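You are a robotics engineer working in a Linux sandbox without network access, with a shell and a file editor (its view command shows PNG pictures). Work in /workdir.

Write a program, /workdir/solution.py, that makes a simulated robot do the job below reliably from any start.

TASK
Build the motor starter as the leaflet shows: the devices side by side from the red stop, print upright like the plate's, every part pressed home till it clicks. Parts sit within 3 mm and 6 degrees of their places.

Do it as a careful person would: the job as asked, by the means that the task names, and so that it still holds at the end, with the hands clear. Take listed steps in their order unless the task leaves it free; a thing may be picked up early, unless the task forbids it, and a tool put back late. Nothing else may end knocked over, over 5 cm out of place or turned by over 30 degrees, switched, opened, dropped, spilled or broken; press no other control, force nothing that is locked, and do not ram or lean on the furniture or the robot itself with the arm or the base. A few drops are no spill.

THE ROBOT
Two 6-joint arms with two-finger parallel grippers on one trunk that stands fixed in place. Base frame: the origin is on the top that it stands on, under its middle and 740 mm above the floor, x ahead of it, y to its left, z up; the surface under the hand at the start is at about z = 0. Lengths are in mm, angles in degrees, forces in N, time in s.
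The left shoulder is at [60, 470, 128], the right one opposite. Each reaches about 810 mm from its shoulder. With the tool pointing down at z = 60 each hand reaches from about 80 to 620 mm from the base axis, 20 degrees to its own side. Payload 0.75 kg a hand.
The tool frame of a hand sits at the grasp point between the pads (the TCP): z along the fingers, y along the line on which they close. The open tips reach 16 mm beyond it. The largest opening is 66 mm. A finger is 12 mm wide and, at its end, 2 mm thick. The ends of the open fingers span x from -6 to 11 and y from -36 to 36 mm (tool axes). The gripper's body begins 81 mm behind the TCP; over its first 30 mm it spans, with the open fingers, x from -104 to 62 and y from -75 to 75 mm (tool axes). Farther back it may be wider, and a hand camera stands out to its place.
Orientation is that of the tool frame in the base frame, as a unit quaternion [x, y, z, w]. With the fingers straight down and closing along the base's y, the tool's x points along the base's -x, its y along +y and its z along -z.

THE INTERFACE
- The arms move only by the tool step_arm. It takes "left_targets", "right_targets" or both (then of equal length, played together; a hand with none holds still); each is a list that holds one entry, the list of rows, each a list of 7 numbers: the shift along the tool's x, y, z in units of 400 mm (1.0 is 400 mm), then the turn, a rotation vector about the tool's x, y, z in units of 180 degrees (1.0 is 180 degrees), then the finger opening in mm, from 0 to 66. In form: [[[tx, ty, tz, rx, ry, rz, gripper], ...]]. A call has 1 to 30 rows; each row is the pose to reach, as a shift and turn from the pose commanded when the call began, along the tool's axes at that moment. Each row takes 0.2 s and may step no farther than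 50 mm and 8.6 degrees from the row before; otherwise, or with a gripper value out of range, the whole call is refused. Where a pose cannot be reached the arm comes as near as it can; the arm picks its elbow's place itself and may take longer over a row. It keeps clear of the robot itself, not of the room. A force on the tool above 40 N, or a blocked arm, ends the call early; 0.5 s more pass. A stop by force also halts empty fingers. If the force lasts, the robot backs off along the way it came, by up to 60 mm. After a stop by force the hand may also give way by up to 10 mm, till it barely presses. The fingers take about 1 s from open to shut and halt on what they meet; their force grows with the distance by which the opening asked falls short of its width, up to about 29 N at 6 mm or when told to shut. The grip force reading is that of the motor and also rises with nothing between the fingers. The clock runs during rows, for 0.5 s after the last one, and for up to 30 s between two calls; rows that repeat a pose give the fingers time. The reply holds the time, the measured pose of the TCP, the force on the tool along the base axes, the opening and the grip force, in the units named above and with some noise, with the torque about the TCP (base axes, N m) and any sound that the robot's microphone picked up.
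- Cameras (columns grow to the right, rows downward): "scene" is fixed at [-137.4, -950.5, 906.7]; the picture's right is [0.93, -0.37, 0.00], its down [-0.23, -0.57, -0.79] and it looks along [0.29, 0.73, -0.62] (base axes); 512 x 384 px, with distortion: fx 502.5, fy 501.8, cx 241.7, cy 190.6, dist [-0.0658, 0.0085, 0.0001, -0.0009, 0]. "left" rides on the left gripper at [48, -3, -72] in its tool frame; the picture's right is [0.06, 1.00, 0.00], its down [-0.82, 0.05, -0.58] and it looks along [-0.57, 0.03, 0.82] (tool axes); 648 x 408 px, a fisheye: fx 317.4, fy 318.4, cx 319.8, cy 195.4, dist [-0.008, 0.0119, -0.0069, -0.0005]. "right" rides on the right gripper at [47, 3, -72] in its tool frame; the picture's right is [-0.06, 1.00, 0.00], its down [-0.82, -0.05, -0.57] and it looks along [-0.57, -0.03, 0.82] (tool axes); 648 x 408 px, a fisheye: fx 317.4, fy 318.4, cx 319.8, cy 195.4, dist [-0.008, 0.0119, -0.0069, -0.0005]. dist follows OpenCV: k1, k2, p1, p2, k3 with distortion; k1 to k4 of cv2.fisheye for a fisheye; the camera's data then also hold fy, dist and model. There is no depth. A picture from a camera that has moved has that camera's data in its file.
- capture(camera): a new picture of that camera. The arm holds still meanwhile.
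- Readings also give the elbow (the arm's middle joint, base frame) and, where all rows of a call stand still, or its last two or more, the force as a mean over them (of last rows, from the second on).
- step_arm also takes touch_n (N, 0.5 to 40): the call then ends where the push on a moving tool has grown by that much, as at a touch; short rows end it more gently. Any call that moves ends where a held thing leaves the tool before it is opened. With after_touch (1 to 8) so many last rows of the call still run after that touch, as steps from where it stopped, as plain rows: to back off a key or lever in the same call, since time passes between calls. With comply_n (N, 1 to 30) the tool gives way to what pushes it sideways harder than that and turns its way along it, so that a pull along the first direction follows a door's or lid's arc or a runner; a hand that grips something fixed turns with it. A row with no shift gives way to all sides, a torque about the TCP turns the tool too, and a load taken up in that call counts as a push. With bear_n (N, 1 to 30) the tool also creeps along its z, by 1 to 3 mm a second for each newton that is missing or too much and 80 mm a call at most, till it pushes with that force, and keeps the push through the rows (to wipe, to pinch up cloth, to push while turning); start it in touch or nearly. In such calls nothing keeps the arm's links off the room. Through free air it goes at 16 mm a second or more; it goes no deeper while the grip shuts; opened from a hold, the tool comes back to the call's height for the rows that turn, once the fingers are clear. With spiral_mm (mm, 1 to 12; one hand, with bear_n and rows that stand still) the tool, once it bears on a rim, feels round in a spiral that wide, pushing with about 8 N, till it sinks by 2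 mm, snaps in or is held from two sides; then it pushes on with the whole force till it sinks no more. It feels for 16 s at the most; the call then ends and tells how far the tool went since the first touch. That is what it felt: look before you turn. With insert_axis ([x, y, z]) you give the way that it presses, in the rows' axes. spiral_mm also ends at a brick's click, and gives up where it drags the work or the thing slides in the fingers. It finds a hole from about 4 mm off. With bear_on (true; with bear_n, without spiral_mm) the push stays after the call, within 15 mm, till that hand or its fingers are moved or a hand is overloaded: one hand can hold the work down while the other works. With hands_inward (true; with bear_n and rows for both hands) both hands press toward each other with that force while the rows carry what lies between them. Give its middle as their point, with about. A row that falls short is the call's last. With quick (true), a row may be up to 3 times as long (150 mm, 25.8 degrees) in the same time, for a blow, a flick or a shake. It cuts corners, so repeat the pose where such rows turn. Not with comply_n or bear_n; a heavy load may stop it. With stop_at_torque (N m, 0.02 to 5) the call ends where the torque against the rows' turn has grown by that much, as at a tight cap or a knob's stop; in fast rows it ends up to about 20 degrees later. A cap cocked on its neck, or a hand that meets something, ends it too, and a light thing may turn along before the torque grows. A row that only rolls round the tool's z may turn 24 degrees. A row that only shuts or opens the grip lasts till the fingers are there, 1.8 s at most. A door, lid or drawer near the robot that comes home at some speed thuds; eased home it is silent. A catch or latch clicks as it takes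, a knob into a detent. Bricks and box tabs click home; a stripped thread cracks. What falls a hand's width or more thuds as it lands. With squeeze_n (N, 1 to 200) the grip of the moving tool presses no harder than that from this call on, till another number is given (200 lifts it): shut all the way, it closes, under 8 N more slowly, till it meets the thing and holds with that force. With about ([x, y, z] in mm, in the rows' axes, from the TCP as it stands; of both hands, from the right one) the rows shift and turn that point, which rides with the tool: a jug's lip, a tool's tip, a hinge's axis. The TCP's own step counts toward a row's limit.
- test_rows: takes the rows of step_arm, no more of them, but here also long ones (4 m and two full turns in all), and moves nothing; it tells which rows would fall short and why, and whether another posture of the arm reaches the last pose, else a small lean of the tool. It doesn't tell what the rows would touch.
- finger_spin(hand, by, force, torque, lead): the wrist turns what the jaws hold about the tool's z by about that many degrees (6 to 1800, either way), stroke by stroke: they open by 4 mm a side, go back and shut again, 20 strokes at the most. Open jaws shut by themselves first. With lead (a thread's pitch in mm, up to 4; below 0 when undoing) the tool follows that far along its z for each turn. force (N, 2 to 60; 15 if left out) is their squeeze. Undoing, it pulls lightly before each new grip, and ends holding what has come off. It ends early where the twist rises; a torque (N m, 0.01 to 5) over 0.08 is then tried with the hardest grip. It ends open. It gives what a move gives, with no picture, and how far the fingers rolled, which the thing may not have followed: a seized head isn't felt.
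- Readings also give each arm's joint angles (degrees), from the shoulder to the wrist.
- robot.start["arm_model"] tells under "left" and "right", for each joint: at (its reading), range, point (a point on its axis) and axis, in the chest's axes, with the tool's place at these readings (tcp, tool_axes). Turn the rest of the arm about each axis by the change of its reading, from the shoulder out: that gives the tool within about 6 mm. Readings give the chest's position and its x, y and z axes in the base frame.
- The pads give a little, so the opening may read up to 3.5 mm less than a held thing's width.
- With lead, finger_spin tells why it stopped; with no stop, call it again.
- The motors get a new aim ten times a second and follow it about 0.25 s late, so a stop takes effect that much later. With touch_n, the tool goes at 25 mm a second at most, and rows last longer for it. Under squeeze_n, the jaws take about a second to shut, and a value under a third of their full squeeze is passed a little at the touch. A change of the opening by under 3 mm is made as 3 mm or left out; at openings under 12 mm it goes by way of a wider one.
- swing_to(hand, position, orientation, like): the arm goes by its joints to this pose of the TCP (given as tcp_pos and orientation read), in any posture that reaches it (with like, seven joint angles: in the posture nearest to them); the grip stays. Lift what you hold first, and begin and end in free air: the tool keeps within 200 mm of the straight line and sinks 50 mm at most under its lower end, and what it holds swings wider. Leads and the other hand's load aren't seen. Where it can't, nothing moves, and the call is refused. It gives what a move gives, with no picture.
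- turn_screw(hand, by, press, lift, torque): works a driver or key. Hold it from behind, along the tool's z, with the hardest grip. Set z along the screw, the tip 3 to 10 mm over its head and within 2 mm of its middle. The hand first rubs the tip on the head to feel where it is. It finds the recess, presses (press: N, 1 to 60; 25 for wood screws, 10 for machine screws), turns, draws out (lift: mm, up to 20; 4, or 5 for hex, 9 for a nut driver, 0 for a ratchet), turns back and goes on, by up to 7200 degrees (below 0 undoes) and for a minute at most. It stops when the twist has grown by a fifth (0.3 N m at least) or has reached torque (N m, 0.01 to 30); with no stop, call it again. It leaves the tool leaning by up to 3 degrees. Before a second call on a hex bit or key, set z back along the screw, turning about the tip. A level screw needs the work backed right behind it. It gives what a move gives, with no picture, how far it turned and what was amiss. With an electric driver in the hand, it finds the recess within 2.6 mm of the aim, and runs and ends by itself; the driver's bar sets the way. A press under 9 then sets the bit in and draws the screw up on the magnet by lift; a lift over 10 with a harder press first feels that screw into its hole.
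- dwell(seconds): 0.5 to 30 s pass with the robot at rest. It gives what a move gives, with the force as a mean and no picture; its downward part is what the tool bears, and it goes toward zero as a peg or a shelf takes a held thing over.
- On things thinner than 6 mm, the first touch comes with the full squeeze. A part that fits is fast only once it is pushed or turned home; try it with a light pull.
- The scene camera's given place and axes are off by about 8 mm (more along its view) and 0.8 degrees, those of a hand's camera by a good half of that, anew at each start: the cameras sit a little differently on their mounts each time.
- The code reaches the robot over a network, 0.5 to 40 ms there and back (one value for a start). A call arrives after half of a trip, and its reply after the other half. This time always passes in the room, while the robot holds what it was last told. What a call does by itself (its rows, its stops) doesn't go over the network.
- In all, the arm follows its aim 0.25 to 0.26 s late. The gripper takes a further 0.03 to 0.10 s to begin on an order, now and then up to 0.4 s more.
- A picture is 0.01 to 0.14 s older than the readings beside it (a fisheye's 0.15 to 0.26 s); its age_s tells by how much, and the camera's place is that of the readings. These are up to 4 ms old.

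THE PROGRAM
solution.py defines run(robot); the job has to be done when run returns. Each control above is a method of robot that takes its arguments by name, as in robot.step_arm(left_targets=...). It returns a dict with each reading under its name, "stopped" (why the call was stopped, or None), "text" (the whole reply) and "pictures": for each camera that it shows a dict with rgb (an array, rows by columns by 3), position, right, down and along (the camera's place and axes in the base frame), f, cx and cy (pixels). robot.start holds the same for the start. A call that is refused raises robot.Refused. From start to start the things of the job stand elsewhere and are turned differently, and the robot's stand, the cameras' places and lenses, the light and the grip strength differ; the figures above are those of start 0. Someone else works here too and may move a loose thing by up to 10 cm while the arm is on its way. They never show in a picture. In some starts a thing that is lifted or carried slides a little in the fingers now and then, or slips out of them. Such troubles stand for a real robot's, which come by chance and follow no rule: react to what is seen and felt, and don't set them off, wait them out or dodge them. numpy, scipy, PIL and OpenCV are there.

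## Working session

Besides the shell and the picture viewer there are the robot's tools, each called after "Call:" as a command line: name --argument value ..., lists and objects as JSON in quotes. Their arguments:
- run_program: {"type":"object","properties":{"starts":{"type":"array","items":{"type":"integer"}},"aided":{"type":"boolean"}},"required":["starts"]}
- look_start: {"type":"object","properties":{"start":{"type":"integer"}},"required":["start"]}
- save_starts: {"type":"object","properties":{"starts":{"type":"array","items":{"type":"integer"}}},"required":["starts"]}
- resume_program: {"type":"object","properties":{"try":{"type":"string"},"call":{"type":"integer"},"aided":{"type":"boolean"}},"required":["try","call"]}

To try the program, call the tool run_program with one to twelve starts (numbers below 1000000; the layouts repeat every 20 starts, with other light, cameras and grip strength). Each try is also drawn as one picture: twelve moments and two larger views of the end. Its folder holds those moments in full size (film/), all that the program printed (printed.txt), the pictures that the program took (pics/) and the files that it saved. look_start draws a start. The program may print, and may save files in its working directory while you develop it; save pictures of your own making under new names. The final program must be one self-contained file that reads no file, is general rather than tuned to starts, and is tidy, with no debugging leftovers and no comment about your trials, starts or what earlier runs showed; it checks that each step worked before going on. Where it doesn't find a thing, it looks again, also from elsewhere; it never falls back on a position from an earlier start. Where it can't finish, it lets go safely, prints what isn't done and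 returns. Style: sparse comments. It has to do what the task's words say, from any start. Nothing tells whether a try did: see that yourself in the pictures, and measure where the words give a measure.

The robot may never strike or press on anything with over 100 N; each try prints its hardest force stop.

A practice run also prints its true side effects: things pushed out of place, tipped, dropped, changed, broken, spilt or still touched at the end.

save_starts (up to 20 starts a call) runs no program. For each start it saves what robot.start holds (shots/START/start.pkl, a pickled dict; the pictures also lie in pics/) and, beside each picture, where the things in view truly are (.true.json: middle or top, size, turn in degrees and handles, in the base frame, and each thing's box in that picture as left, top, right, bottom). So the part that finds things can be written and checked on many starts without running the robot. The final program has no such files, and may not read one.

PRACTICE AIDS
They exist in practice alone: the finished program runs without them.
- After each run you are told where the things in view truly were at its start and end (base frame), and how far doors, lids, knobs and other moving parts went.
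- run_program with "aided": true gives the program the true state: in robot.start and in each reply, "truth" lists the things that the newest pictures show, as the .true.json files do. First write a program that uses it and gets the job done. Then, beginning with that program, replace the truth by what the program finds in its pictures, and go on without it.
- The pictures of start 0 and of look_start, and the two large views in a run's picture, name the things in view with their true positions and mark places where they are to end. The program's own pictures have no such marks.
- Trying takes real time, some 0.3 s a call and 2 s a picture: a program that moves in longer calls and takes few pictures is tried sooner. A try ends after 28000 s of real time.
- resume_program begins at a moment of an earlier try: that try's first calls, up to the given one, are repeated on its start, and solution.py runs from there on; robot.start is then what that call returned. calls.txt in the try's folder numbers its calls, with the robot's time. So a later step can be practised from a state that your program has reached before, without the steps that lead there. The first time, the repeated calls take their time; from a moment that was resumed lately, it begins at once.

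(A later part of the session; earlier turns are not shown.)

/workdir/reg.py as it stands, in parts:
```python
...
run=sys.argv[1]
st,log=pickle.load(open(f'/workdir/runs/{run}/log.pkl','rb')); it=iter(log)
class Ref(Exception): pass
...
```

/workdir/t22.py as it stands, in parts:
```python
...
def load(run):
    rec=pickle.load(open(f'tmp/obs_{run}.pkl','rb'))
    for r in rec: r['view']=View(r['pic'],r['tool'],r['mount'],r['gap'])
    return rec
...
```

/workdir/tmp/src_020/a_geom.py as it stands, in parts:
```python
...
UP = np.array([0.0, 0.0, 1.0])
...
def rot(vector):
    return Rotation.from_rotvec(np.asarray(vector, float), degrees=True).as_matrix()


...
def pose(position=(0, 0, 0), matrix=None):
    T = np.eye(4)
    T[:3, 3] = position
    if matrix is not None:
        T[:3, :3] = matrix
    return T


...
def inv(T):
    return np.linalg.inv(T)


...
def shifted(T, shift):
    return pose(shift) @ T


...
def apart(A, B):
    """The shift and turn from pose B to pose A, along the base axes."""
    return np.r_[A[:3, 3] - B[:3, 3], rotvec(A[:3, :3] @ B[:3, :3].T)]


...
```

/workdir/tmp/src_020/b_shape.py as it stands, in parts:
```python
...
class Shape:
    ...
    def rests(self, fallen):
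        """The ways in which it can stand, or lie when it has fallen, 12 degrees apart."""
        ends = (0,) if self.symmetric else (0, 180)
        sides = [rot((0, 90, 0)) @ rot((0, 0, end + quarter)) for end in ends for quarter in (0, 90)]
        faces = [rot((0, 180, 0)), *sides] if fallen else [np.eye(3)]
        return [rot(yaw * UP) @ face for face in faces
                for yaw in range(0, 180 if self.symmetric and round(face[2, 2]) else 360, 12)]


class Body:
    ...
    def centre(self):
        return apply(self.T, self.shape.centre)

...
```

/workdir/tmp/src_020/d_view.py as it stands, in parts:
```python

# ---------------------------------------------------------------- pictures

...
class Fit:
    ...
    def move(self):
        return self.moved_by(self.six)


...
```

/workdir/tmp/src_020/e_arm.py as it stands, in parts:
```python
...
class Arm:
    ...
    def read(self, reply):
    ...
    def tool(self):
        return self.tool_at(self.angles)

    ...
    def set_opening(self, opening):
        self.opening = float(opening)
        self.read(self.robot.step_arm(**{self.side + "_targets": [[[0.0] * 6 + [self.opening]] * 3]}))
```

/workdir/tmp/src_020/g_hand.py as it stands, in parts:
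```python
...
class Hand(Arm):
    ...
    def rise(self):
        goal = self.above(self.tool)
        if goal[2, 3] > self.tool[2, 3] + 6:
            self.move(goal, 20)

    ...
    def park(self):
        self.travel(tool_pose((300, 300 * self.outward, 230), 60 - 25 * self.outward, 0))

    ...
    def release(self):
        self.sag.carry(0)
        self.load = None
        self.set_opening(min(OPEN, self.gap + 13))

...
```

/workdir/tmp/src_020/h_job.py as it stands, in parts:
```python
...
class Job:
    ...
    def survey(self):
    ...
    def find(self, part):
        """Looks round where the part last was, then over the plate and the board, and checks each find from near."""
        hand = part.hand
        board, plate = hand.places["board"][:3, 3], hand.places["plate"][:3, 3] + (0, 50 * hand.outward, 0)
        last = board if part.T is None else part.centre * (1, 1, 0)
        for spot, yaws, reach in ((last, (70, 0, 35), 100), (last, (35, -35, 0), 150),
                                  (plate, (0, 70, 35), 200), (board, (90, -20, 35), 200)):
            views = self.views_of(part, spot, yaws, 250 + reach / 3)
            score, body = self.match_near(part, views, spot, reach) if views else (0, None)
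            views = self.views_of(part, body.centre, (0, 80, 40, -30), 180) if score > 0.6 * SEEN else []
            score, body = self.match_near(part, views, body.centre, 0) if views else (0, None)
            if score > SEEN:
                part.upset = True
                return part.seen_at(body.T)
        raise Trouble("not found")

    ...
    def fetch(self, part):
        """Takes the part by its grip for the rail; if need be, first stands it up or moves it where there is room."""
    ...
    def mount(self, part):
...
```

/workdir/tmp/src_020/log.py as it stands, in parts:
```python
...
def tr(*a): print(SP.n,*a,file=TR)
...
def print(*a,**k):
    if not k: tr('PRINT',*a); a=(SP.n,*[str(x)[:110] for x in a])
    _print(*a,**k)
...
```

```bash
cd /workdir && python3 - <<'E'
def sub(p,pairs):
    s=open(p).read()
    for a,b in pairs:
        assert a in s,(p,a)
        s=s.replace(a,b)
    open(p,'w').write(s)
sub('src/b_shape.py',[
('''        """The ways in which it can stand, or lie when it has fallen, 12 degrees apart."""
        ends = (0,) if self.symmetric else (0, 180)
        sides = [rot((0, 90, 0)) @ rot((0, 0, end + quarter)) for end in ends for quarter in (0, 90)]
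        faces = [rot((0, 180, 0)), *sides] if fallen else [np.eye(3)]
        return [rot(yaw * UP) @ face for face in faces
                for yaw in range(0, 180 if self.symmetric and round(face[2, 2]) else 360, 12)]
''','''        """The ways in which it can stand, or lie or lean when it has fallen, 12 degrees apart."""
        ends = (0,) if self.symmetric else (0, 180)
        sides = [rot((0, lean, 0)) @ rot((0, 0, end + quarter)) for end in ends
                 for lean, quarter in ((90, 90), (90, 0), (66, 0), (44, 0), (22, 0))]
        faces = [rot((0, 180, 0)), *sides] if fallen else [np.eye(3)]
        return [rot(yaw * UP) @ face for face in faces
                for yaw in range(0, 180 if self.symmetric and abs(face[2, 2]) > 0.99 else 360, 12)]
''')])
sub('src/h_job.py',[
('''        hand = part.hand
        if hand.load and hand.gap < 4:
''','''        hand = part.hand
        if hand.load:
            hand.set_opening(0)
        if hand.load and hand.gap < 4:
''')])
E
cat > tmp/lean.py <<'E'

def build(self):
    self.survey(); k=int(self.parts[0].centre[0]*100)%2
    plan=[(1,1),(5,1)] if k else [(3,1),(9,1)]
    for n,(i,sg) in enumerate(plan):
        p=self.parts[i]; H=p.hand; H.ceiling=100
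        if n: self.parts[plan[0][0]].hand.park()
        try:
            self.fetch(p); w=p.shape.size[0]*sg
            H.move(shifted(p.T,6*UP)@inv(H.load.T),10)
            H.move(p.T@pose((w/2,0,4),rot((0,27*sg,0)))@pose((-w/2,0,0))@inv(H.load.T),10)
            H.release(); H.move(H.tool@pose(-45*UP),15); H.rise(); p.lost=True
            tr('PRINT LEANT',p.name)
            self.mount(p)
        except Trouble as t: tr('PRINT trouble',p.name,t)
Job.build=build
E
./mk.sh src/[a-h]_*.py src/log.py tmp/lean.py
```

```text
(no output)
```

Call:
run_program --starts '[0,1,2,3,4,5]' --aided true

```text
start 0: the program ran to its end; ended at 816 s after 302 calls; force stops 0; side effects: none; picture: runs/021_start0/film.png
truly, at the start (base frame, mm): circuit breaker middle [240.0, 358.0, 44.0], turned -87.0 degrees; fuse holder middle [240.0, 283.0, 43.0], turned -94.0 degrees; rail contactor middle [240.0, 212.0, 42.0], turned -88.0 degrees; blue timer middle [370.0, 369.0, 42.0], turned -92.0 degrees; relay socket middle [370.0, 307.0, 27.0], turned -85.0 degrees; grey terminal middle [237.0, -243.0, 31.0], turned -93.0 degrees; grey terminal middle [232.0, -295.0, 31.0], turned -100.0 degrees; grey terminal middle [226.0, -346.0, 31.0], turned -94.0 degrees; blue terminal middle [221.0, -400.0, 31.0], turned -98.0 degrees; earth terminal middle [322.0, -252.0, 31.0], turned -91.0 degrees; end stop middle [316.0, -307.0, 27.0], turned -93.0 degrees; fuse carrier middle [310.0, -366.0, 19.0], turned -92.0 degrees; auxiliary block middle [370.0, 225.0, 20.0], turned -86.0 degrees; orange relay middle [401.0, -291.0, 25.0], turned -92.0 degrees; yellow marker middle [392.0, -375.0, 19.0], turned -92.0 degrees; mounting plate middle [270.0, -25.0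, 24.0], turned -90.0 degrees
truly, at the end (base frame, mm): circuit breaker middle [240.0, 358.0, 44.0], turned -87.0 degrees; fuse holder middle [240.0, 283.0, 43.0], turned -94.0 degrees; rail contactor middle [240.0, 212.0, 42.0], turned -88.0 degrees; blue timer middle [270.0, -31.0, 47.0], turned -90.0 degrees; relay socket middle [370.0, 303.0, 27.0], turned -88.0 degrees; grey terminal middle [237.0, -243.0, 31.0], turned -93.0 degrees; grey terminal middle [232.0, -295.0, 31.0], turned -100.0 degrees; grey terminal middle [226.0, -346.0, 31.0], turned -94.0 degrees; blue terminal middle [221.0, -400.0, 31.0], turned -98.0 degrees; earth terminal middle [338.0, -512.0, 6.0], turned 89.0 degrees; end stop middle [315.0, -324.0, 15.0], turned -45.0 degrees; fuse carrier middle [310.0, -366.0, 19.0], turned -92.0 degrees; auxiliary block middle [370.0, 225.0, 20.0], turned -86.0 degrees; orange relay middle [401.0, -291.0, 25.0], turned -92.0 degrees; yellow marker middle [392.0, -375.0, 19.0], turned -92.0 degrees; switchgear kit board middle [308.0, 287.0, 4.0], turned -90.0 degrees
145 earth terminal: the hand doesn't get down to it
167 earth terminal: the hand doesn't get down to it
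189 earth terminal: the hand doesn't get down to it
211 earth terminal: the hand doesn't get down to it
233 earth terminal: the hand doesn't get down to it
255 earth terminal: the hand doesn't get down to it
277 earth terminal: the hand doesn't get down to it
299 earth terminal: the hand doesn't get down to it
302 Not done: circuit breaker, fuse holder, contactor, relay socket, grey terminal, grey terminal, grey terminal, 
calls 302 t 815.5 cpu 382

start 1: the program ran to its end; ended at 812 s after 284 calls; force stops 0; side effects: none; picture: runs/021_start1/film.png
truly, at the start (base frame, mm): circuit breaker middle [188.0, 358.0, 44.0], turned -80.0 degrees; fuse holder middle [197.0, 284.0, 43.0], turned -87.0 degrees; rail contactor middle [205.0, 213.0, 42.0], turned -81.0 degrees; blue timer middle [316.0, 385.0, 42.0], turned -85.0 degrees; relay socket middle [323.0, 324.0, 27.0], turned -78.0 degrees; grey terminal middle [240.0, -246.0, 31.0], turned -89.0 degrees; grey terminal middle [238.0, -298.0, 31.0], turned -96.0 degrees; grey terminal middle [235.0, -350.0, 31.0], turned -90.0 degrees; blue terminal middle [233.0, -404.0, 31.0], turned -94.0 degrees; earth terminal middle [325.0, -250.0, 31.0], turned -87.0 degrees; end stop middle [322.0, -305.0, 27.0], turned -89.0 degrees; fuse carrier middle [320.0, -365.0, 19.0], turned -88.0 degrees; auxiliary block middle [333.0, 242.0, 20.0], turned -79.0 degrees; orange relay middle [406.0, -283.0, 25.0], turned -88.0 degrees; yellow marker middle [403.0, -368.0, 19.0], turned -88.0 degrees; mounting plate middle [270.0, -25.0, 24.0], turned -90.0 degrees
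truly, at the end (base frame, mm): circuit breaker middle [188.0, 358.0, 44.0], turned -80.0 degrees; fuse holder middle [197.0, 284.0, 43.0], turned -87.0 degrees; rail contactor middle [205.0, 213.0, 42.0], turned -81.0 degrees; blue timer middle [270.0, -33.0, 47.0], turned -90.0 degrees; relay socket middle [323.0, 321.0, 27.0], turned -80.0 degrees; grey terminal middle [240.0, -246.0, 31.0], turned -89.0 degrees; grey terminal middle [238.0, -298.0, 31.0], turned -96.0 degrees; grey terminal middle [235.0, -350.0, 31.0], turned -90.0 degrees; blue terminal middle [233.0, -404.0, 31.0], turned -94.0 degrees; earth terminal middle [331.0, -517.0, 6.0], turned 95.0 degrees; end stop middle [322.0, -306.0, 27.0], turned -88.0 degrees; fuse carrier middle [320.0, -365.0, 19.0], turned -88.0 degrees; auxiliary block middle [333.0, 242.0, 20.0], turned -79.0 degrees; orange relay middle [406.0, -283.0, 25.0], turned -88.0 degrees; yellow marker middle [403.0, -368.0, 19.0], turned -88.0 degrees; terminal kit board middle [316.0, -330.0, 4.0], turned -92.0 degrees
127 earth terminal: the hand doesn't get down to it
149 earth terminal: the hand doesn't get down to it
171 earth terminal: the hand doesn't get down to it
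193 earth terminal: the hand doesn't get down to it
215 earth terminal: the hand doesn't get down to it
237 earth terminal: the hand doesn't get down to it
259 earth terminal: the hand doesn't get down to it
281 earth terminal: the hand doesn't get down to it
284 Not done: circuit breaker, fuse holder, contactor, relay socket, grey terminal, grey terminal, grey terminal, 
calls 284 t 812.3 cpu 400

start 2: the program ran to its end; ended at 434 s after 175 calls; force stops 0; side effects: none; picture: runs/021_start2/film.png
truly, at the start (base frame, mm): circuit breaker middle [253.0, 336.0, 44.0], turned -86.0 degrees; fuse holder middle [254.0, 261.0, 43.0], turned -93.0 degrees; rail contactor middle [255.0, 190.0, 42.0], turned -87.0 degrees; blue timer middle [383.0, 349.0, 42.0], turned -91.0 degrees; relay socket middle [384.0, 287.0, 27.0], turned -84.0 degrees; grey terminal middle [208.0, -249.0, 31.0], turned -85.0 degrees; grey terminal middle [210.0, -301.0, 31.0], turned -92.0 degrees; grey terminal middle [212.0, -353.0, 31.0], turned -86.0 degrees; blue terminal middle [214.0, -407.0, 31.0], turned -90.0 degrees; earth terminal middle [293.0, -245.0, 31.0], turned -83.0 degrees; end stop middle [295.0, -300.0, 27.0], turned -85.0 degrees; fuse carrier middle [297.0, -360.0, 19.0], turned -84.0 degrees; auxiliary block middle [385.0, 205.0, 20.0], turned -85.0 degrees; orange relay middle [377.0, -272.0, 25.0], turned -84.0 degrees; yellow marker middle [380.0, -357.0, 19.0], turned -84.0 degrees; switchgear kit board middle [322.0, 267.0, 4.0], turned -89.0 degrees
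truly, at the end (base frame, mm): circuit breaker middle [253.0, 336.0, 44.0], turned -86.0 degrees; fuse holder middle [254.0, 261.0, 43.0], turned -93.0 degrees; rail contactor middle [255.0, 190.0, 42.0], turned -87.0 degrees; blue timer middle [270.0, -31.0, 47.0], turned -90.0 degrees; relay socket middle [384.0, 285.0, 27.0], turned -85.0 degrees; grey terminal middle [208.0, -249.0, 31.0], turned -85.0 degrees; grey terminal middle [210.0, -301.0, 31.0], turned -92.0 degrees; grey terminal middle [212.0, -353.0, 31.0], turned -86.0 degrees; blue terminal middle [214.0, -407.0, 31.0], turned -90.0 degrees; earth terminal middle [270.0, -125.0, 36.0], turned -90.0 degrees; end stop middle [297.0, -315.0, 27.0], turned -91.0 degrees; fuse carrier middle [297.0, -360.0, 19.0], turned -84.0 degrees; auxiliary block middle [385.0, 205.0, 20.0], turned -85.0 degrees; orange relay middle [377.0, -272.0, 25.0], turned -84.0 degrees; yellow marker middle [380.0, -357.0, 19.0], turned -84.0 degrees; terminal kit board middle [291.0, -326.0, 4.0], turned -88.0 degrees
175 Not done: circuit breaker, fuse holder, contactor, relay socket, grey terminal, grey terminal, grey terminal, 
calls 175 t 434.3 cpu 229

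start 3: the program ran to its end; ended at 823 s after 242 calls; force stops 0; side effects: none; picture: runs/021_start3/film.png
truly, at the start (base frame, mm): circuit breaker middle [243.0, 337.0, 44.0], turned -83.0 degrees; fuse holder middle [248.0, 262.0, 43.0], turned -90.0 degrees; rail contactor middle [253.0, 191.0, 42.0], turned -84.0 degrees; blue timer middle [372.0, 357.0, 42.0], turned -88.0 degrees; relay socket middle [376.0, 295.0, 27.0], turned -81.0 degrees; grey terminal middle [213.0, -244.0, 31.0], turned -90.0 degrees; grey terminal middle [210.0, -296.0, 31.0], turned -97.0 degrees; grey terminal middle [208.0, -347.0, 31.0], turned -91.0 degrees; blue terminal middle [205.0, -401.0, 31.0], turned -95.0 degrees; earth terminal middle [298.0, -248.0, 31.0], turned -88.0 degrees; end stop middle [295.0, -303.0, 27.0], turned -90.0 degrees; fuse carrier middle [292.0, -363.0, 19.0], turned -89.0 degrees; auxiliary block middle [382.0, 213.0, 20.0], turned -82.0 degrees; orange relay middle [379.0, -282.0, 25.0], turned -89.0 degrees; yellow marker middle [375.0, -367.0, 19.0], turned -89.0 degrees; mounting plate middle [270.0, -25.0, 24.0], turned -90.0 degrees
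truly, at the end (base frame, mm): circuit breaker middle [243.0, 337.0, 44.0], turned -83.0 degrees; fuse holder middle [249.0, 241.0, 41.0], turned -90.0 degrees; rail contactor middle [253.0, 191.0, 42.0], turned -84.0 degrees; blue timer middle [372.0, 357.0, 42.0], turned -88.0 degrees; relay socket middle [376.0, 295.0, 27.0], turned -81.0 degrees; grey terminal middle [211.0, -270.0, 14.0], turned 94.0 degrees; grey terminal middle [270.0, -75.0, 36.0], turned -90.0 degrees; grey terminal middle [206.0, -368.0, 14.0], turned 91.0 degrees; blue terminal middle [201.0, -433.0, 14.0], turned 76.0 degrees; earth terminal middle [298.0, -248.0, 31.0], turned -88.0 degrees; end stop middle [295.0, -303.0, 27.0], turned -90.0 degrees; fuse carrier middle [292.0, -363.0, 19.0], turned -89.0 degrees; auxiliary block middle [382.0, 213.0, 20.0], turned -82.0 degrees; orange relay middle [379.0, -282.0, 25.0], turned -89.0 degrees; yellow marker middle [375.0, -367.0, 19.0], turned -89.0 degrees; terminal kit board middle [289.0, -328.0, 4.0], turned -93.0 degrees
49 fuse holder: it isn't where it was
63 fuse holder: it isn't where it was
77 fuse holder: it isn't where it was
91 fuse holder: it isn't where it was
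105 fuse holder: it isn't where it was
119 fuse holder: it isn't where it was
133 fuse holder: it isn't where it was
147 fuse holder: it isn't where it was
242 Not done: circuit breaker, fuse holder, contactor, timer, relay socket, grey terminal, grey terminal, blue ter
calls 242 t 823.1 cpu 810

start 4: the program ran to its end; ended at 799 s after 283 calls; force stops 0; side effects: none; picture: runs/021_start4/film.png
truly, at the start (base frame, mm): circuit breaker middle [218.0, 341.0, 44.0], turned -83.0 degrees; fuse holder middle [223.0, 266.0, 43.0], turned -90.0 degrees; rail contactor middle [228.0, 195.0, 42.0], turned -84.0 degrees; blue timer middle [347.0, 361.0, 42.0], turned -88.0 degrees; relay socket middle [351.0, 300.0, 27.0], turned -81.0 degrees; grey terminal middle [224.0, -253.0, 31.0], turned -83.0 degrees; grey terminal middle [228.0, -305.0, 31.0], turned -90.0 degrees; grey terminal middle [232.0, -357.0, 31.0], turned -84.0 degrees; blue terminal middle [236.0, -410.0, 31.0], turned -88.0 degrees; earth terminal middle [309.0, -247.0, 31.0], turned -81.0 degrees; end stop middle [313.0, -302.0, 27.0], turned -83.0 degrees; fuse carrier middle [318.0, -361.0, 19.0], turned -82.0 degrees; auxiliary block middle [357.0, 218.0, 20.0], turned -82.0 degrees; orange relay middle [394.0, -271.0, 25.0], turned -82.0 degrees; yellow marker middle [400.0, -355.0, 19.0], turned -82.0 degrees; mounting plate middle [270.0, -25.0, 24.0], turned -90.0 degrees
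truly, at the end (base frame, mm): circuit breaker middle [218.0, 341.0, 44.0], turned -83.0 degrees; fuse holder middle [223.0, 266.0, 43.0], turned -90.0 degrees; rail contactor middle [228.0, 195.0, 42.0], turned -84.0 degrees; blue timer middle [270.0, -32.0, 47.0], turned -90.0 degrees; relay socket middle [351.0, 298.0, 27.0], turned -82.0 degrees; grey terminal middle [224.0, -253.0, 31.0], turned -83.0 degrees; grey terminal middle [228.0, -305.0, 31.0], turned -90.0 degrees; grey terminal middle [232.0, -357.0, 31.0], turned -84.0 degrees; blue terminal middle [236.0, -410.0, 31.0], turned -88.0 degrees; earth terminal middle [337.0, -515.0, 6.0], turned 94.0 degrees; end stop middle [313.0, -302.0, 27.0], turned -83.0 degrees; fuse carrier middle [318.0, -361.0, 19.0], turned -82.0 degrees; auxiliary block middle [357.0, 218.0, 20.0], turned -82.0 degrees; orange relay middle [394.0, -271.0, 25.0], turned -82.0 degrees; yellow marker middle [400.0, -355.0, 19.0], turned -82.0 degrees; switchgear kit board middle [290.0, 275.0, 4.0], turned -86.0 degrees
126 earth terminal: the hand doesn't get down to it
148 earth terminal: the hand doesn't get down to it
170 earth terminal: the hand doesn't get down to it
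192 earth terminal: the hand doesn't get down to it
214 earth terminal: the hand doesn't get down to it
236 earth terminal: the hand doesn't get down to it
258 earth terminal: the hand doesn't get down to it
280 earth terminal: the hand doesn't get down to it
283 Not done: circuit breaker, fuse holder, contactor, relay socket, grey terminal, grey terminal, grey terminal, 
calls 283 t 798.8 cpu 386

start 5: the program ran to its end; ended at 929 s after 285 calls; force stops 0; side effects: none; picture: runs/021_start5/film.png
truly, at the start (base frame, mm): circuit breaker middle [200.0, 363.0, 44.0], turned -83.0 degrees; fuse holder middle [206.0, 289.0, 43.0], turned -90.0 degrees; rail contactor middle [212.0, 218.0, 42.0], turned -84.0 degrees; blue timer middle [329.0, 385.0, 42.0], turned -88.0 degrees; relay socket middle [334.0, 324.0, 27.0], turned -81.0 degrees; grey terminal middle [230.0, -255.0, 31.0], turned -87.0 degrees; grey terminal middle [230.0, -307.0, 31.0], turned -94.0 degrees; grey terminal middle [230.0, -359.0, 31.0], turned -88.0 degrees; blue terminal middle [230.0, -413.0, 31.0], turned -92.0 degrees; earth terminal middle [315.0, -255.0, 31.0], turned -85.0 degrees; end stop middle [315.0, -310.0, 27.0], turned -87.0 degrees; fuse carrier middle [315.0, -370.0, 19.0], turned -86.0 degrees; auxiliary block middle [340.0, 242.0, 20.0], turned -82.0 degrees; orange relay middle [398.0, -285.0, 25.0], turned -86.0 degrees; yellow marker middle [398.0, -370.0, 19.0], turned -86.0 degrees; mounting plate middle [270.0, -25.0, 24.0], turned -90.0 degrees
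truly, at the end (base frame, mm): circuit breaker middle [200.0, 363.0, 44.0], turned -83.0 degrees; fuse holder middle [270.0, 32.0, 48.0], turned -90.0 degrees; rail contactor middle [212.0, 217.0, 42.0], turned -84.0 degrees; blue timer middle [329.0, 357.0, 36.0], turned -86.0 degrees; relay socket middle [335.0, 319.0, 27.0], turned -85.0 degrees; grey terminal middle [235.0, -272.0, 14.0], turned 85.0 degrees; grey terminal middle [230.0, -309.0, 31.0], turned -89.0 degrees; grey terminal middle [230.0, -359.0, 31.0], turned -88.0 degrees; blue terminal middle [230.0, -413.0, 31.0], turned -92.0 degrees; earth terminal middle [315.0, -255.0, 31.0], turned -85.0 degrees; end stop middle [315.0, -310.0, 27.0], turned -87.0 degrees; fuse carrier middle [315.0, -370.0, 19.0], turned -86.0 degrees; auxiliary block middle [340.0, 242.0, 20.0], turned -82.0 degrees; orange relay middle [398.0, -285.0, 25.0], turned -86.0 degrees; yellow marker middle [398.0, -370.0, 19.0], turned -86.0 degrees; switchgear kit board middle [274.0, 299.0, 4.0], turned -86.0 degrees
79 fuse holder: the hand doesn't get down to it
170 grey terminal: it isn't where it was
186 grey terminal: it isn't where it was
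202 grey terminal: it isn't where it was
218 grey terminal: it isn't where it was
234 grey terminal: it isn't where it was
250 grey terminal: it isn't where it was
266 grey terminal: it isn't where it was
282 grey terminal: it isn't where it was
285 Not done: circuit breaker, contactor, timer, relay socket, grey terminal, grey terminal, grey terminal, blue t
calls 285 t 928.7 cpu 784
```

```bash
cd /workdir && for s in 0 1; do echo == $s; awk '$1>=26 && $1<=170' runs/021_start$s/trace.txt | grep -v "obs\|bear\|test" | cut -c1-190 | head -48; done
```

```text
== 0
26 TAKE timer std
28  seen timer 0.77 [377.7 367.4  41.9] [  0.  -0. -93.] ([370.0, 369.0, 42.0], -92.0, 0)
30  seen timer 0.81 [378.1 367.3  42.2] [  0.   -0.  -93.1] ([370.0, 369.0, 42.0], -92.0, 0)
36 PRINT LEANT timer
36 FIND timer [378.1 367.3  42.2]
40  match 100 0.63 (array([374.3, 341. ,  38.4]), array([ 37.8,  36.5, -86.6])) ([367.0, 343.0, 35.0], -91.0, 49)
44  match 0 0.66 (array([374.3, 340.9,  38. ]), array([ 38.4,  36.7, -86.2])) ([367.0, 343.0, 35.0], -91.0, 49)
44  seen timer 0.66 [374.3 340.9  38. ] [ 38.4  36.7 -86.2] ([367.0, 343.0, 35.0], -91.0, 49)
47 TAKE timer [ -7.2   0.   62.6 169.1   0.   61.6]
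49  seen timer 0.69 [374.9 340.5  37.3] [ 39.   37.2 -86. ] ([367.0, 343.0, 35.0], -91.0, 49)
51  seen timer 0.67 [374.8 340.9  36.2] [ 39.3  37.9 -85.9] ([367.0, 343.0, 35.0], -91.0, 49)
54 PUT timer [361.1 356.7   8.   -0.   -0.  -92.3]
65 TAKE timer std
67  seen timer 0.76 [359.9 354.6  42. ] [ -0.    0.  -92.1] ([353.0, 356.0, 42.0], -91.0, 0)
69  seen timer 0.80 [361.1 353.8  42.1] [ -0.   -0.  -92.2] ([353.0, 356.0, 42.0], -91.0, 0)
87    >> snap None
91  DONE timer [ 0.4  0.3  1.9 -0.   0.2 -0. ] 0.55 nominal y -31.0 ([270.0, -31.0, 47.0], -90.0, 1) t 256.2
93 TAKE earth terminal std
95  seen earth terminal 0.67 [ 324.9 -246.5   33. ] [  0.   -0.  -89.9] ([322.0, -252.0, 31.0], -91.0, 0)
97  seen earth terminal 0.76 [ 326.  -245.5   33. ] [  0.  -0. -90.] ([322.0, -252.0, 31.0], -91.0, 0)
105 PRINT LEANT earth terminal
105 FIND earth terminal [ 326.  -245.5   33. ]
109  match 100 0.87 (array([ 324.5, -267. ,   15.3]), array([ 70.6,  69.2, -69.8])) ([322.0, -271.0, 14.0], 87.0, 90)
113  match 0 0.87 (array([ 324.6, -266. ,   15.2]), array([ 70.3,  69.8, -69.3])) ([322.0, -271.0, 14.0], 87.0, 90)
113  seen earth terminal 0.87 [ 324.6 -266.    15.2] [ 69.7  69.  -69.7] ([322.0, -271.0, 14.0], 87.0, 90)
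116 TAKE earth terminal [-12.2   0.   23.1 127.3   0.  127.3]
118  seen earth terminal 0.88 [ 325.4 -266.    15.8] [ 69.8  68.9 -69.8] ([322.0, -271.0, 14.0], 87.0, 90)
120  seen earth terminal 0.83 [ 324.6 -265.5   15.3] [ 69.7  69.  -69.7] ([322.0, -271.0, 14.0], 87.0, 90)
122 PUT earth terminal [ 340.2 -487.     6.    69.7   69.   -69.7]
135 TAKE earth terminal [-10.2   0.   31.6 169.1   0.   61.6]
138  seen earth terminal 0.76 [ 340.7 -512.7    4.3] [ 69.8  69.  -69.8] ([338.0, -512.0, 6.0], 89.0, 90)
140  seen earth terminal 0.73 [ 340.9 -512.1    4.7] [ 69.7  69.  -69.7] ([338.0, -512.0, 6.0], 89.0, 90)
145 PRINT earth terminal: the hand doesn't get down to it
146 FIND earth terminal [ 340.9 -512.1    4.7]
150  match 100 0.82 (array([ 342.9, -513.9,    8.1]), array([ 70. ,  69.9, -68.6])) ([338.0, -512.0, 6.0], 89.0, 90)
154  match 0 0.86 (array([ 343.2, -511.9,    8.2]), array([ 70.1,  70. , -68.8])) ([338.0, -512.0, 6.0], 89.0, 90)
154  seen earth terminal 0.86 [ 343.2 -511.9    8.2] [ 69.3  69.3 -69.3] ([338.0, -512.0, 6.0], 89.0, 90)
157 TAKE earth terminal [-10.2   0.   31.6 169.1   0.   61.6]
160  seen earth terminal 0.76 [ 340.9 -513.2    3.8] [ 69.8  68.9 -69.8] ([338.0, -512.0, 6.0], 89.0, 90)
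162  seen earth terminal 0.73 [ 341.8 -512.9    4. ] [ 69.8  69.  -69.8] ([338.0, -512.0, 6.0], 89.0, 90)
167 PRINT earth terminal: the hand doesn't get down to it
168 FIND earth terminal [ 341.8 -512.9    4. ]
== 1
26 TAKE timer std
28  seen timer 0.71 [316.2 385.3  42.9] [ -0.   -0.  -84.8] ([316.0, 385.0, 42.0], -85.0, 0)
30  seen timer 0.77 [317.  386.3  43.4] [ -0.   -0.  -84.9] ([316.0, 385.0, 42.0], -85.0, 0)
37 PRINT LEANT timer
37 FIND timer [317.  386.3  43.4]
41  match 100 0.63 (array([319.2, 357.2,  40.3]), array([ 32.5,  35.6, -78.6])) ([319.0, 357.0, 36.0], -83.0, 46)
45  match 0 0.69 (array([320. , 359.2,  39.7]), array([ 32.5,  36.3, -78.1])) ([319.0, 357.0, 36.0], -83.0, 46)
45  seen timer 0.69 [320.  359.2  39.7] [ 32.5  36.3 -78.1] ([319.0, 357.0, 36.0], -83.0, 46)
46 TAKE timer std
48  seen timer 0.59 [318.9 358.2  36.4] [ 32.8  36.5 -78.3] ([319.0, 357.0, 36.0], -83.0, 46)
50  seen timer 0.53 [318.6 359.5  36.4] [ 32.5  36.4 -78.1] ([319.0, 357.0, 36.0], -83.0, 46)
68    >> snap None
72  DONE timer [-1.4 -0.2  2.3 -0.5  2.1  0.2] 0.57 nominal y -31.0 ([270.0, -33.0, 47.0], -90.0, 3) t 225.0
74 TAKE earth terminal std
76  seen earth terminal 0.67 [ 330.  -242.8   33.2] [ -0.    0.  -87.1] ([325.0, -250.0, 31.0], -87.0, 0)
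78  seen earth terminal 0.74 [ 330.1 -242.1   32.7] [  0.    0.  -87.3] ([325.0, -250.0, 31.0], -87.0, 0)
86 PRINT LEANT earth terminal
86 FIND earth terminal [ 330.1 -242.1   32.7]
90  match 100 0.82 (array([ 336.8, -263.8,   15.1]), array([ 66.3,  71.7, -65.4])) ([331.0, -270.0, 14.0], 94.0, 90)
94  match 0 0.83 (array([ 336.2, -262.9,   15.4]), array([ 65. ,  71.8, -65.3])) ([331.0, -270.0, 14.0], 94.0, 90)
94  seen earth terminal 0.83 [ 336.2 -262.9   15.4] [ 65.2  71.8 -65.2] ([331.0, -270.0, 14.0], 94.0, 90)
97 TAKE earth terminal [-12.2   0.   23.1 127.3   0.  127.3]
99  seen earth terminal 0.85 [ 336.6 -262.9   15.9] [ 65.5  71.6 -65.5] ([331.0, -270.0, 14.0], 94.0, 90)
101  seen earth terminal 0.71 [ 337.3 -262.2   14.7] [ 65.7  71.5 -65.7] ([331.0, -270.0, 14.0], 94.0, 90)
104 PUT earth terminal [ 337.8 -487.1    6.    65.2   71.8  -65.2]
117 TAKE earth terminal [-10.2   0.   31.6 169.1   0.   61.6]
120  seen earth terminal 0.75 [ 337.9 -509.9    5.8] [ 65.   71.9 -65. ] ([331.0, -517.0, 6.0], 95.0, 90)
122  seen earth terminal 0.76 [ 338.6 -509.6    6.5] [ 64.9  72.  -64.9] ([331.0, -517.0, 6.0], 95.0, 90)
127 PRINT earth terminal: the hand doesn't get down to it
128 FIND earth terminal [ 338.6 -509.6    6.5]
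132  match 100 0.80 (array([ 339. , -511.8,    7.8]), array([ 66. ,  72.2, -64.8])) ([331.0, -517.0, 6.0], 95.0, 90)
136  match 0 0.81 (array([ 340. , -511.1,    8.2]), array([ 66. ,  72.5, -65.1])) ([331.0, -517.0, 6.0], 95.0, 90)
136  seen earth terminal 0.81 [ 340.  -511.1    8.2] [ 65.4  71.7 -65.4] ([331.0, -517.0, 6.0], 95.0, 90)
139 TAKE earth terminal [-10.2   0.   31.6 169.1   0.   61.6]
142  seen earth terminal 0.74 [ 337.8 -510.2    6.3] [ 64.8  72.  -64.8] ([331.0, -517.0, 6.0], 95.0, 90)
144  seen earth terminal 0.76 [ 338.6 -509.9    6.4] [ 64.8  72.  -64.8] ([331.0, -517.0, 6.0], 95.0, 90)
149 PRINT earth terminal: the hand doesn't get down to it
150 FIND earth terminal [ 338.6 -509.9    6.4]
154  match 100 0.80 (array([ 339.4, -511.8,    7.5]), array([ 66.2,  72.1, -65. ])) ([331.0, -517.0, 6.0], 95.0, 90)
158  match 0 0.80 (array([ 339.8, -511.3,    8.4]), array([ 65.8,  72.7, -64.8])) ([331.0, -517.0, 6.0], 95.0, 90)
158  seen earth terminal 0.80 [ 339.8 -511.3    8.4] [ 65.2  71.8 -65.2] ([331.0, -517.0, 6.0], 95.0, 90)
161 TAKE earth terminal [-10.2   0.   31.6 169.1   0.   61.6]
164  seen earth terminal 0.73 [ 338.1 -510.4    6.4] [ 65.   71.9 -65. ] ([331.0, -517.0, 6.0], 95.0, 90)
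166  seen earth terminal 0.74 [ 338.3 -510.     6.6] [ 64.8  72.  -64.8] ([331.0, -517.0, 6.0], 95.0, 90)
```

```bash
cd /workdir && echo == 3; awk '$1>=26 && $1<=66 || $1>147' runs/021_start3/trace.txt | grep -v "obs\|bear\|test" | cut -c1-190 | head -45;  echo == 5; awk '$1>=26 && $1<=190' runs/021_start5/trace.txt | grep -v "obs\|bear\|test" | cut -c1-190 | head -60
```

```text
== 3
26 TAKE fuse holder std
28  seen fuse holder 0.59 [253.7 266.5  43.9] [  0.    0.  -90.2] ([248.0, 262.0, 43.0], -90.0, 0)
30  seen fuse holder 0.63 [253.8 266.3  43.6] [  0.    0.  -90.1] ([248.0, 262.0, 43.0], -90.0, 0)
36 PRINT LEANT fuse holder
36 FIND fuse holder [253.8 266.3  43.6]
40  match 100 0.35 (array([254.6, 245.8,  42.7]), array([ 27. ,  26.3, -87.3])) ([249.0, 241.0, 41.0], -90.0, 34)
44  match 0 0.37 (array([256.2, 244.9,  41.6]), array([ 26.8,  26.5, -87.3])) ([249.0, 241.0, 41.0], -90.0, 34)
44  seen fuse holder 0.37 [256.2 244.9  41.6] [ 26.8  26.5 -87.3] ([249.0, 241.0, 41.0], -90.0, 34)
45 TAKE fuse holder std
47  seen fuse holder 0.29 [253.8 246.   42.2] [ 26.9  27.1 -87.2] ([249.0, 241.0, 41.0], -90.0, 34)
49 PRINT fuse holder: it isn't where it was
50 FIND fuse holder [253.8 246.   42.2]
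54  match 100 0.34 (array([254.9, 245.5,  42.8]), array([ 26.8,  26.6, -87.5])) ([249.0, 241.0, 41.0], -90.0, 34)
58  match 0 0.39 (array([255.2, 244.4,  41.4]), array([ 26.7,  26.7, -87.4])) ([249.0, 241.0, 41.0], -90.0, 34)
58  seen fuse holder 0.39 [255.2 244.4  41.4] [ 26.7  26.7 -87.4] ([249.0, 241.0, 41.0], -90.0, 34)
59 TAKE fuse holder std
61  seen fuse holder 0.29 [254.  246.   42.1] [ 27.   27.1 -87.2] ([249.0, 241.0, 41.0], -90.0, 34)
63 PRINT fuse holder: it isn't where it was
64 FIND fuse holder [254.  246.   42.1]
150 TAKE grey terminal std
152  seen grey terminal 0.74 [ 220.5 -241.8   33.9] [  0.   -0.  -88.1] ([213.0, -244.0, 31.0], -90.0, 0)
154  seen grey terminal 0.78 [ 220.7 -240.6   34.6] [  0.   -0.  -88.4] ([213.0, -244.0, 31.0], -90.0, 0)
162 PRINT LEANT grey terminal
162 FIND grey terminal [ 220.7 -240.6   34.6]
166  match 100 1.00 (array([ 217.3, -316.6,   17. ]), array([ 72.9,  66.7, -73. ])) ([210.0, -270.0, 14.0], 87.0, 90)
170  match 0 1.03 (array([ 215.5, -315.9,   16.7]), array([ 73.6,  65.9, -72.6])) ([209.0, -318.0, 14.0], 83.0, 90)
170  seen grey terminal 1.03 [ 215.5 -315.9   16.7] [ 73.2  66.6 -73.2] ([209.0, -318.0, 14.0], 83.0, 90)
173 TAKE grey terminal [-12.2   0.   23.  127.3   0.  127.3]
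175  seen grey terminal 0.93 [ 217.6 -316.5   17.6] [ 72.8  66.9 -72.8] ([209.0, -318.0, 14.0], 83.0, 90)
177  seen grey terminal 0.97 [ 217.2 -315.8   17.1] [ 72.9  66.9 -72.9] ([209.0, -318.0, 14.0], 83.0, 90)
181 PUT grey terminal [ 342.2 -487.1    6.    73.2   66.6  -73.2]
194 TAKE grey terminal [-10.2   0.   31.6 169.1   0.   61.6]
197  seen grey terminal 0.57 [ 341.3 -511.8    6.7] [ 73.9  66.2 -73.9] ([332.0, -511.0, 6.0], 83.0, 90)
199  seen grey terminal 0.60 [ 340.9 -510.3    7.5] [ 74.   66.1 -74. ] ([332.0, -511.0, 6.0], 83.0, 90)
205 PUT grey terminal [ 208.3 -249.8    8.    -0.     0.   -95.4]
217 TAKE grey terminal std
219  seen grey terminal 0.53 [ 207.9 -248.2   42.5] [  6.5 -10.  -94. ] ([200.0, -251.0, 39.0], -96.0, 11)
221  seen grey terminal 0.65 [ 207.3 -247.2   42.7] [  6.7 -10.7 -94.3] ([200.0, -251.0, 39.0], -96.0, 11)
236    >> snap None
240  DONE grey terminal [1.6 0.  0.8 0.9 0.4 0.2] 0.41 nominal y -75.0 ([270.0, -75.0, 36.0], -90.0, 0) t 817.1
242 PRINT Not done: circuit breaker, fuse holder, contactor, timer, relay socket, grey terminal, grey terminal, blue terminal, earth terminal, end stop, fuse carrier, auxiliary block, relay,
== 5
26 TAKE fuse holder std
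28  seen fuse holder 0.58 [204.6 289.5  44.5] [  0.   -0.  -88.1] ([206.0, 289.0, 43.0], -90.0, 0)
30  seen fuse holder 0.63 [203.9 289.7  43.4] [  0.  -0. -88.] ([206.0, 289.0, 43.0], -90.0, 0)
38 PRINT LEANT fuse holder
38 FIND fuse holder [203.9 289.7  43.4]
42  match 100 0.71 (array([200.5, 278.1,  18.8]), array([ 64.2,  71.5, -63.4])) ([204.0, 277.0, 17.0], 88.0, 90)
46  match 0 0.72 (array([201.5, 278.8,  18.6]), array([ 64.1,  71.8, -63.3])) ([204.0, 277.0, 17.0], 88.0, 90)
46  seen fuse holder 0.72 [201.5 278.8  18.6] [ 63.8  72.6 -63.8] ([204.0, 277.0, 17.0], 88.0, 90)
49 TAKE fuse holder [-11.2   0.   54.  127.3   0.  127.3]
51  seen fuse holder 0.63 [202.7 277.9  18.4] [ 63.9  72.6 -63.9] ([204.0, 277.0, 17.0], 88.0, 90)
53  seen fuse holder 0.51 [201.1 278.8  18.4] [ 63.8  72.7 -63.8] ([204.0, 277.0, 17.0], 88.0, 90)
56 PUT fuse holder [373.1 530.8   9.   29.5  86.5 -29.5]
69 TAKE fuse holder [ -7.2   0.   62.6 169.1   0.   61.6]
72  seen fuse holder 0.57 [401.6 512.3  12.4] [ 30.1  86.3 -30.1] ([405.0, 510.0, 9.0], 141.0, 90)
74  seen fuse holder 0.54 [401.9 511.4  11.7] [ 30.1  86.3 -30.1] ([405.0, 510.0, 9.0], 141.0, 90)
79 PRINT fuse holder: the hand doesn't get down to it
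80 FIND fuse holder [401.9 511.4  11.7]
84  match 100 0.34 (array([401.6, 509.6,  10.6]), array([ 29.2,  85.3, -29.7])) ([405.0, 510.0, 9.0], 141.0, 90)
88  match 0 0.38 (array([401.6, 510.1,  12. ]), array([ 28.8,  85.7, -29.4])) ([405.0, 510.0, 9.0], 141.0, 90)
88  seen fuse holder 0.38 [401.6 510.1  12. ] [ 29.2  86.5 -29.2] ([405.0, 510.0, 9.0], 141.0, 90)
91 TAKE fuse holder [ -7.2   0.   62.6 169.1   0.   61.6]
94  seen fuse holder 0.58 [402.1 511.7  11.7] [ 30.2  86.3 -30.2] ([405.0, 510.0, 9.0], 141.0, 90)
96  seen fuse holder 0.53 [401.5 511.4  12. ] [ 30.1  86.3 -30.1] ([405.0, 510.0, 9.0], 141.0, 90)
102 PUT fuse holder [ 274.4  262.9    8.    -0.     0.  -172.2]
114 TAKE fuse holder std
116  seen fuse holder 0.61 [274.1 262.1  44.6] [   0.    -0.  -172.5] ([277.0, 262.0, 43.0], -174.0, 0)
118  seen fuse holder 0.59 [274.3 263.2  44.4] [   0.    -0.  -172.2] ([277.0, 262.0, 43.0], -174.0, 0)
137    >> snap None
141  DONE fuse holder [ 0.  -0.1  1.8 -0.1  1.5 -0.1] 0.43 nominal y 33.0 ([270.0, 32.0, 48.0], -90.0, 2) t 391.2
143 TAKE grey terminal std
145  seen grey terminal 0.76 [ 228.  -251.5   32.4] [  0.    0.  -87.4] ([230.0, -255.0, 31.0], -87.0, 0)
147  seen grey terminal 0.75 [ 228.6 -251.1   32.7] [  0.   0. -87.] ([230.0, -255.0, 31.0], -87.0, 0)
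155 PRINT LEANT grey terminal
155 FIND grey terminal [ 228.6 -251.1   32.7]
159  match 100 0.86 (array([ 233.7, -268.4,   13.7]), array([ 73. ,  67.3, -72.2])) ([235.0, -272.0, 14.0], 85.0, 90)
163  match 0 0.82 (array([ 234.1, -268.1,   15.3]), array([ 72.2,  67.2, -72. ])) ([235.0, -272.0, 14.0], 85.0, 90)
163  seen grey terminal 0.82 [ 234.1 -268.1   15.3] [ 72.2  67.4 -72.2] ([235.0, -272.0, 14.0], 85.0, 90)
166 TAKE grey terminal [-12.8   0.   27.7 151.8   0.   96.7]
168  seen grey terminal 0.78 [ 232.8 -268.2   15.4] [ 71.8  67.6 -71.8] ([235.0, -272.0, 14.0], 85.0, 90)
170 PRINT grey terminal: it isn't where it was
171 FIND grey terminal [ 232.8 -268.2   15.4]
175  match 100 0.85 (array([ 233.9, -268.5,   15.3]), array([ 72.4,  67.1, -71.9])) ([235.0, -272.0, 14.0], 85.0, 90)
179  match 0 0.82 (array([ 234.3, -267.8,   15.1]), array([ 71.9,  67.6, -71.6])) ([235.0, -272.0, 14.0], 85.0, 90)
179  seen grey terminal 0.82 [ 234.3 -267.8   15.1] [ 71.8  67.6 -71.8] ([235.0, -272.0, 14.0], 85.0, 90)
182 TAKE grey terminal [-12.8   0.   27.7 151.8   0.   96.7]
184  seen grey terminal 0.76 [ 232.7 -268.8   15.4] [ 72.3  67.3 -72.3] ([235.0, -272.0, 14.0], 85.0, 90)
186 PRINT grey terminal: it isn't where it was
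187 FIND grey terminal [ 232.7 -268.8   15.4]
```

```bash
cd /workdir && cat > t51.py <<'E'
import sys,pickle,numpy as np
run,a,b=sys.argv[1],int(sys.argv[2]),int(sys.argv[3])
st,log=pickle.load(open(f'runs/{run}/log.pkl','rb'))
for n,(k,kw,r) in enumerate(log,1):
    if a<=n<=b and k!='capture':
        side='left' if 'left_targets' in kw else 'right'
        print(n,k,len(kw[side+'_targets'][0]),r.get(side+'_tcp_pos'),r.get(side+'_joint angles'),r.get(side+'_mean force',r.get(side+'_force')),'|',r['text'].split('\n')[0][:200])
E
python3 t51.py 021_start0 133 146; python3 t51.py 021_start1 116 128; python3 t51.py 021_start5 69 80; python3 t51.py 021_start3 194 205; python3 - <<'E'
import pickle
st,log=pickle.load(open('/workdir/runs/021_start0/log.pkl','rb')); print(log[142][2]['text']); print(st['arm_model']['right']['range'])
E
```

```text
133 test_rows 6 None None None | every row is in reach
134 test_rows 6 None None None | every row is in reach
135 test_rows 6 None None None | every row is in reach
136 step_arm 17 [333.5, -587.4, 113.6] [-44.3, 14.2, 0.0, 108.1, 32.6, 96.0, -140.7] [1.6, -2.6, 0.9] | t: 363.5
137 step_arm 8 [331.9, -585.3, 71.4] [-44.2, 19.0, 0.0, 110.8, 32.3, 90.4, -144.5] [-2.4, 3.0, -0.5] | t: 365.6
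139 step_arm 9 [333.9, -551.1, 37.9] [-40.1, 20.1, 0.0, 117.5, 35.4, 81.8, -146.4] [-2.4, 2.5, 0.1] | t: 368.2
141 step_arm 8 [334.8, -522.9, 15.8] [-36.7, 21.5, 0.0, 121.9, 38.9, 75.9, -148.6] [-0.2, -3.4, 1.3] | t: 370.5
142 step_arm 8 [335.5, -522.5, 15.5] [-37.2, 22.2, 0.0, 121.8, 39.9, 76.6, -149.3] [-3.6, -0.3, 4.1] | t: 372.6
143 step_arm 8 [335.5, -522.8, 15.1] [-37.7, 23.0, 0.0, 121.6, 40.4, 77.4, -150.8] [-3.1, -0.4, 7.7] | t: 374.7
144 step_arm 8 [335.4, -523.2, 14.9] [-38.1, 23.8, 0.0, 121.3, 40.8, 78.2, -151.4] [-1.6, -1.3, 7.8] | t: 376.9
145 step_arm 8 [335.2, -523.4, 14.6] [-38.6, 24.6, 0.0, 121.0, 41.4, 79.2, -152.0] [-3.8, -0.5, 8.5] | t: 379.0
146 step_arm 11 [337.1, -523.8, 109.8] [-38.3, 10.8, 0.0, 117.6, 40.4, 91.6, -140.3] [2.3, -3.1, -0.7] | t: 381.7
116 test_rows 6 None None None | every row is in reach
117 test_rows 6 None None None | every row is in reach
118 step_arm 17 [334.5, -588.2, 115.1] [-41.6, 17.3, 0.0, 103.4, 28.7, 101.0, -142.6] [0.6, -0.9, -0.7] | t: 338.4
119 step_arm 8 [334.3, -587.3, 73.9] [-41.7, 21.4, 0.0, 106.2, 28.5, 94.7, -146.5] [-1.2, 1.4, -0.7] | t: 340.6
121 step_arm 9 [328.7, -547.8, 42.4] [-37.7, 21.5, 0.0, 114.3, 31.0, 86.6, -148.7] [0.4, 0.1, -1.1] | t: 343.2
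123 step_arm 8 [326.8, -521.2, 18.6] [-34.5, 22.8, 0.0, 118.8, 33.5, 80.6, -150.1] [0.2, -1.0, -0.4] | t: 345.6
124 step_arm 8 [326.8, -521.5, 18.8] [-35.1, 23.5, 0.0, 118.6, 34.2, 81.4, -151.0] [-2.3, -0.8, 3.4] | t: 347.7
125 step_arm 8 [326.9, -521.7, 18.9] [-35.8, 24.3, 0.0, 118.4, 35.1, 82.4, -152.0] [-0.4, -2.7, 3.3] | t: 349.9
126 step_arm 8 [326.5, -522.0, 19.4] [-36.5, 25.3, 0.0, 118.1, 36.0, 83.5, -153.5] [1.2, -5.1, 7.5] | t: 352.0
127 step_arm 8 [326.3, -522.7, 20.0] [-37.3, 26.1, 0.0, 118.0, 37.0, 84.6, -155.2] [-0.6, -3.2, 9.4] | t: 354.2
128 step_arm 11 [326.5, -523.9, 112.8] [-37.3, 12.9, 0.0, 115.0, 36.8, 97.0, -144.9] [-1.6, 2.2, -2.1] | t: 356.9
69 test_rows 6 None None None | every row is in reach
70 step_arm 16 [479.4, 449.9, 113.3] [11.9, 43.8, 0.0, 56.8, -23.0, 121.4, 151.5] [-4.9, 1.8, 0.3] | t: 217.2
71 step_arm 8 [478.1, 449.4, 70.8] [11.9, 47.8, 0.0, 58.6, -21.9, 118.2, 153.2] [-9.6, 2.2, -0.8] | t: 219.4
73 step_arm 9 [449.1, 474.2, 37.0] [10.1, 43.5, 0.0, 73.9, -22.3, 107.1, 155.0] [2.8, -1.3, -1.4] | t: 222.0
75 step_arm 8 [428.7, 489.2, 16.1] [8.9, 41.2, 0.0, 82.6, -22.7, 100.1, 156.3] [5.6, -2.3, 1.0] | t: 224.4
76 step_arm 8 [427.0, 490.4, 15.1] [9.2, 41.9, 0.0, 82.6, -23.6, 100.9, 157.2] [0.1, -0.5, 3.1] | t: 226.5
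77 step_arm 8 [426.8, 490.2, 15.4] [9.5, 42.3, 0.0, 82.3, -24.2, 101.6, 158.2] [-0.9, -0.5, 4.6] | t: 228.6
78 step_arm 8 [426.7, 490.1, 15.5] [9.6, 42.6, 0.0, 82.0, -24.5, 102.2, 158.5] [-3.2, 0.2, 3.6] | t: 230.7
79 step_arm 8 [426.8, 490.0, 15.8] [9.9, 43.2, 0.0, 81.6, -25.2, 102.9, 159.1] [-3.4, 0.3, 6.1] | t: 232.8
80 step_arm 11 [428.2, 491.5, 107.3] [9.8, 34.8, 0.0, 77.8, -27.3, 114.1, 153.4] [0.1, -0.3, -2.5] | t: 235.6
194 test_rows 6 None None None | every row is in reach
195 step_arm 18 [323.9, -581.5, 115.2] [-46.0, 12.3, 0.0, 111.7, 34.4, 95.3, -142.8] [-1.7, 1.7, -1.0] | t: 736.9
196 step_arm 8 [325.0, -581.6, 74.5] [-46.3, 17.1, 0.0, 114.3, 34.9, 89.2, -147.8] [-1.4, 1.3, -1.9] | t: 739.1
198 step_arm 9 [330.1, -544.6, 43.0] [-41.6, 18.3, 0.0, 120.8, 38.8, 80.9, -149.6] [-1.3, 2.3, -1.5] | t: 741.6
200 step_arm 8 [332.4, -516.6, 21.2] [-37.9, 19.5, 0.0, 125.3, 42.7, 74.7, -151.7] [-2.6, -1.4, 2.4] | t: 744.0
201 step_arm 8 [333.7, -515.7, 21.1] [-38.1, 20.1, 0.0, 125.2, 43.5, 75.1, -152.3] [-4.1, 0.7, 5.4] | t: 746.2
202 step_arm 8 [333.8, -515.7, 21.0] [-38.4, 20.5, 0.0, 125.2, 44.0, 75.5, -152.8] [-4.2, 1.1, 5.4] | t: 748.3
203 step_arm 8 [333.7, -516.0, 20.7] [-38.8, 21.0, 0.0, 125.1, 44.4, 76.1, -153.7] [-2.5, -0.7, 5.3] | t: 750.4
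204 step_arm 8 [333.7, -516.6, 20.4] [-39.2, 21.8, 0.0, 124.9, 44.8, 76.9, -154.7] [-0.2, -2.1, 5.4] | t: 752.5
205 step_arm 3 [335.4, -516.5, 20.2] [-39.2, 21.8, 0.0, 124.8, 45.2, 76.6, -154.8] [1.22, -1.28, 4.29] | t: 754.0
t: 374.7
left_tcp_pos: [293.4, 306.0, 229.4]
left_orientation: [-0.343, 0.939, 0.01, -0.006]
left_force: [0.2, -0.4, 0.7]
left_ft_torque: [0.01, -0.05, 0.01]
left_finger_gap: 57.1
left_gripper_force: 0.1
left_joint angles: [35.1, -13.1, 0.0, 104.0, 0.0, 90.5, 75.2]
left_elbow: [52.1, 476.0, 434.0]
right_tcp_pos: [335.5, -522.8, 15.1]
right_orientation: [-0.625, 0.643, 0.315, 0.312]
right_force: [-3.1, -0.4, 7.7]
right_ft_torque: [0.06, -0.21, -0.09]
right_finger_gap: 65.7
right_gripper_force: 0.1
right_joint angles: [-37.7, 23.0, 0.0, 121.6, 40.4, 77.4, -150.8]
right_elbow: [196.0, -575.1, 381.1]
right joints allow a turn about the tool's z of: [320.0, -20.0]
chest position: [-0.0, -0.0, 128.0]
chest axes: [[1.0, 0.0, 0.0001], [0.0, 1.0, -0.0001], [-0.0001, 0.0001, 1.0]]
[[-175.0, 175.0], [-104.0, 70.0], [0.0, 0.0], [2.0, 178.0], [-175.0, 175.0], [-105.0, 126.0], [-175.0, 175.0]]
```

```bash
cd /workdir && cat > pv.py <<'E'
import sys,pickle,numpy as np,cv2
# usage: pv.py run:call,call run:call ...
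ims=[]
for a in sys.argv[1:]:
    run,cs=a.split(':'); st,log=pickle.load(open(f'/workdir/runs/{run}/log.pkl','rb'))
    for c in map(int,cs.split(',')):
        k,kw,r=log[c-1]; im=np.ascontiguousarray(list(r['pictures'].values())[0]['rgb'][...,::-1]); im=cv2.resize(im,(486,306))
        cv2.putText(im,f'{run}:{c}',(5,15),0,0.5,(0,255,255),1); ims.append(im)
while len(ims)%3: ims.append(0*ims[0])
cv2.imwrite('/workdir/tmp/v.png',np.vstack([np.hstack(ims[i:i+3]) for i in range(0,len(ims),3)]))
E
python3 pv.py 021_start0:138,140 021_start3:47,49 021_start5:168,170,72,74,84
```

```text
(no output)
```

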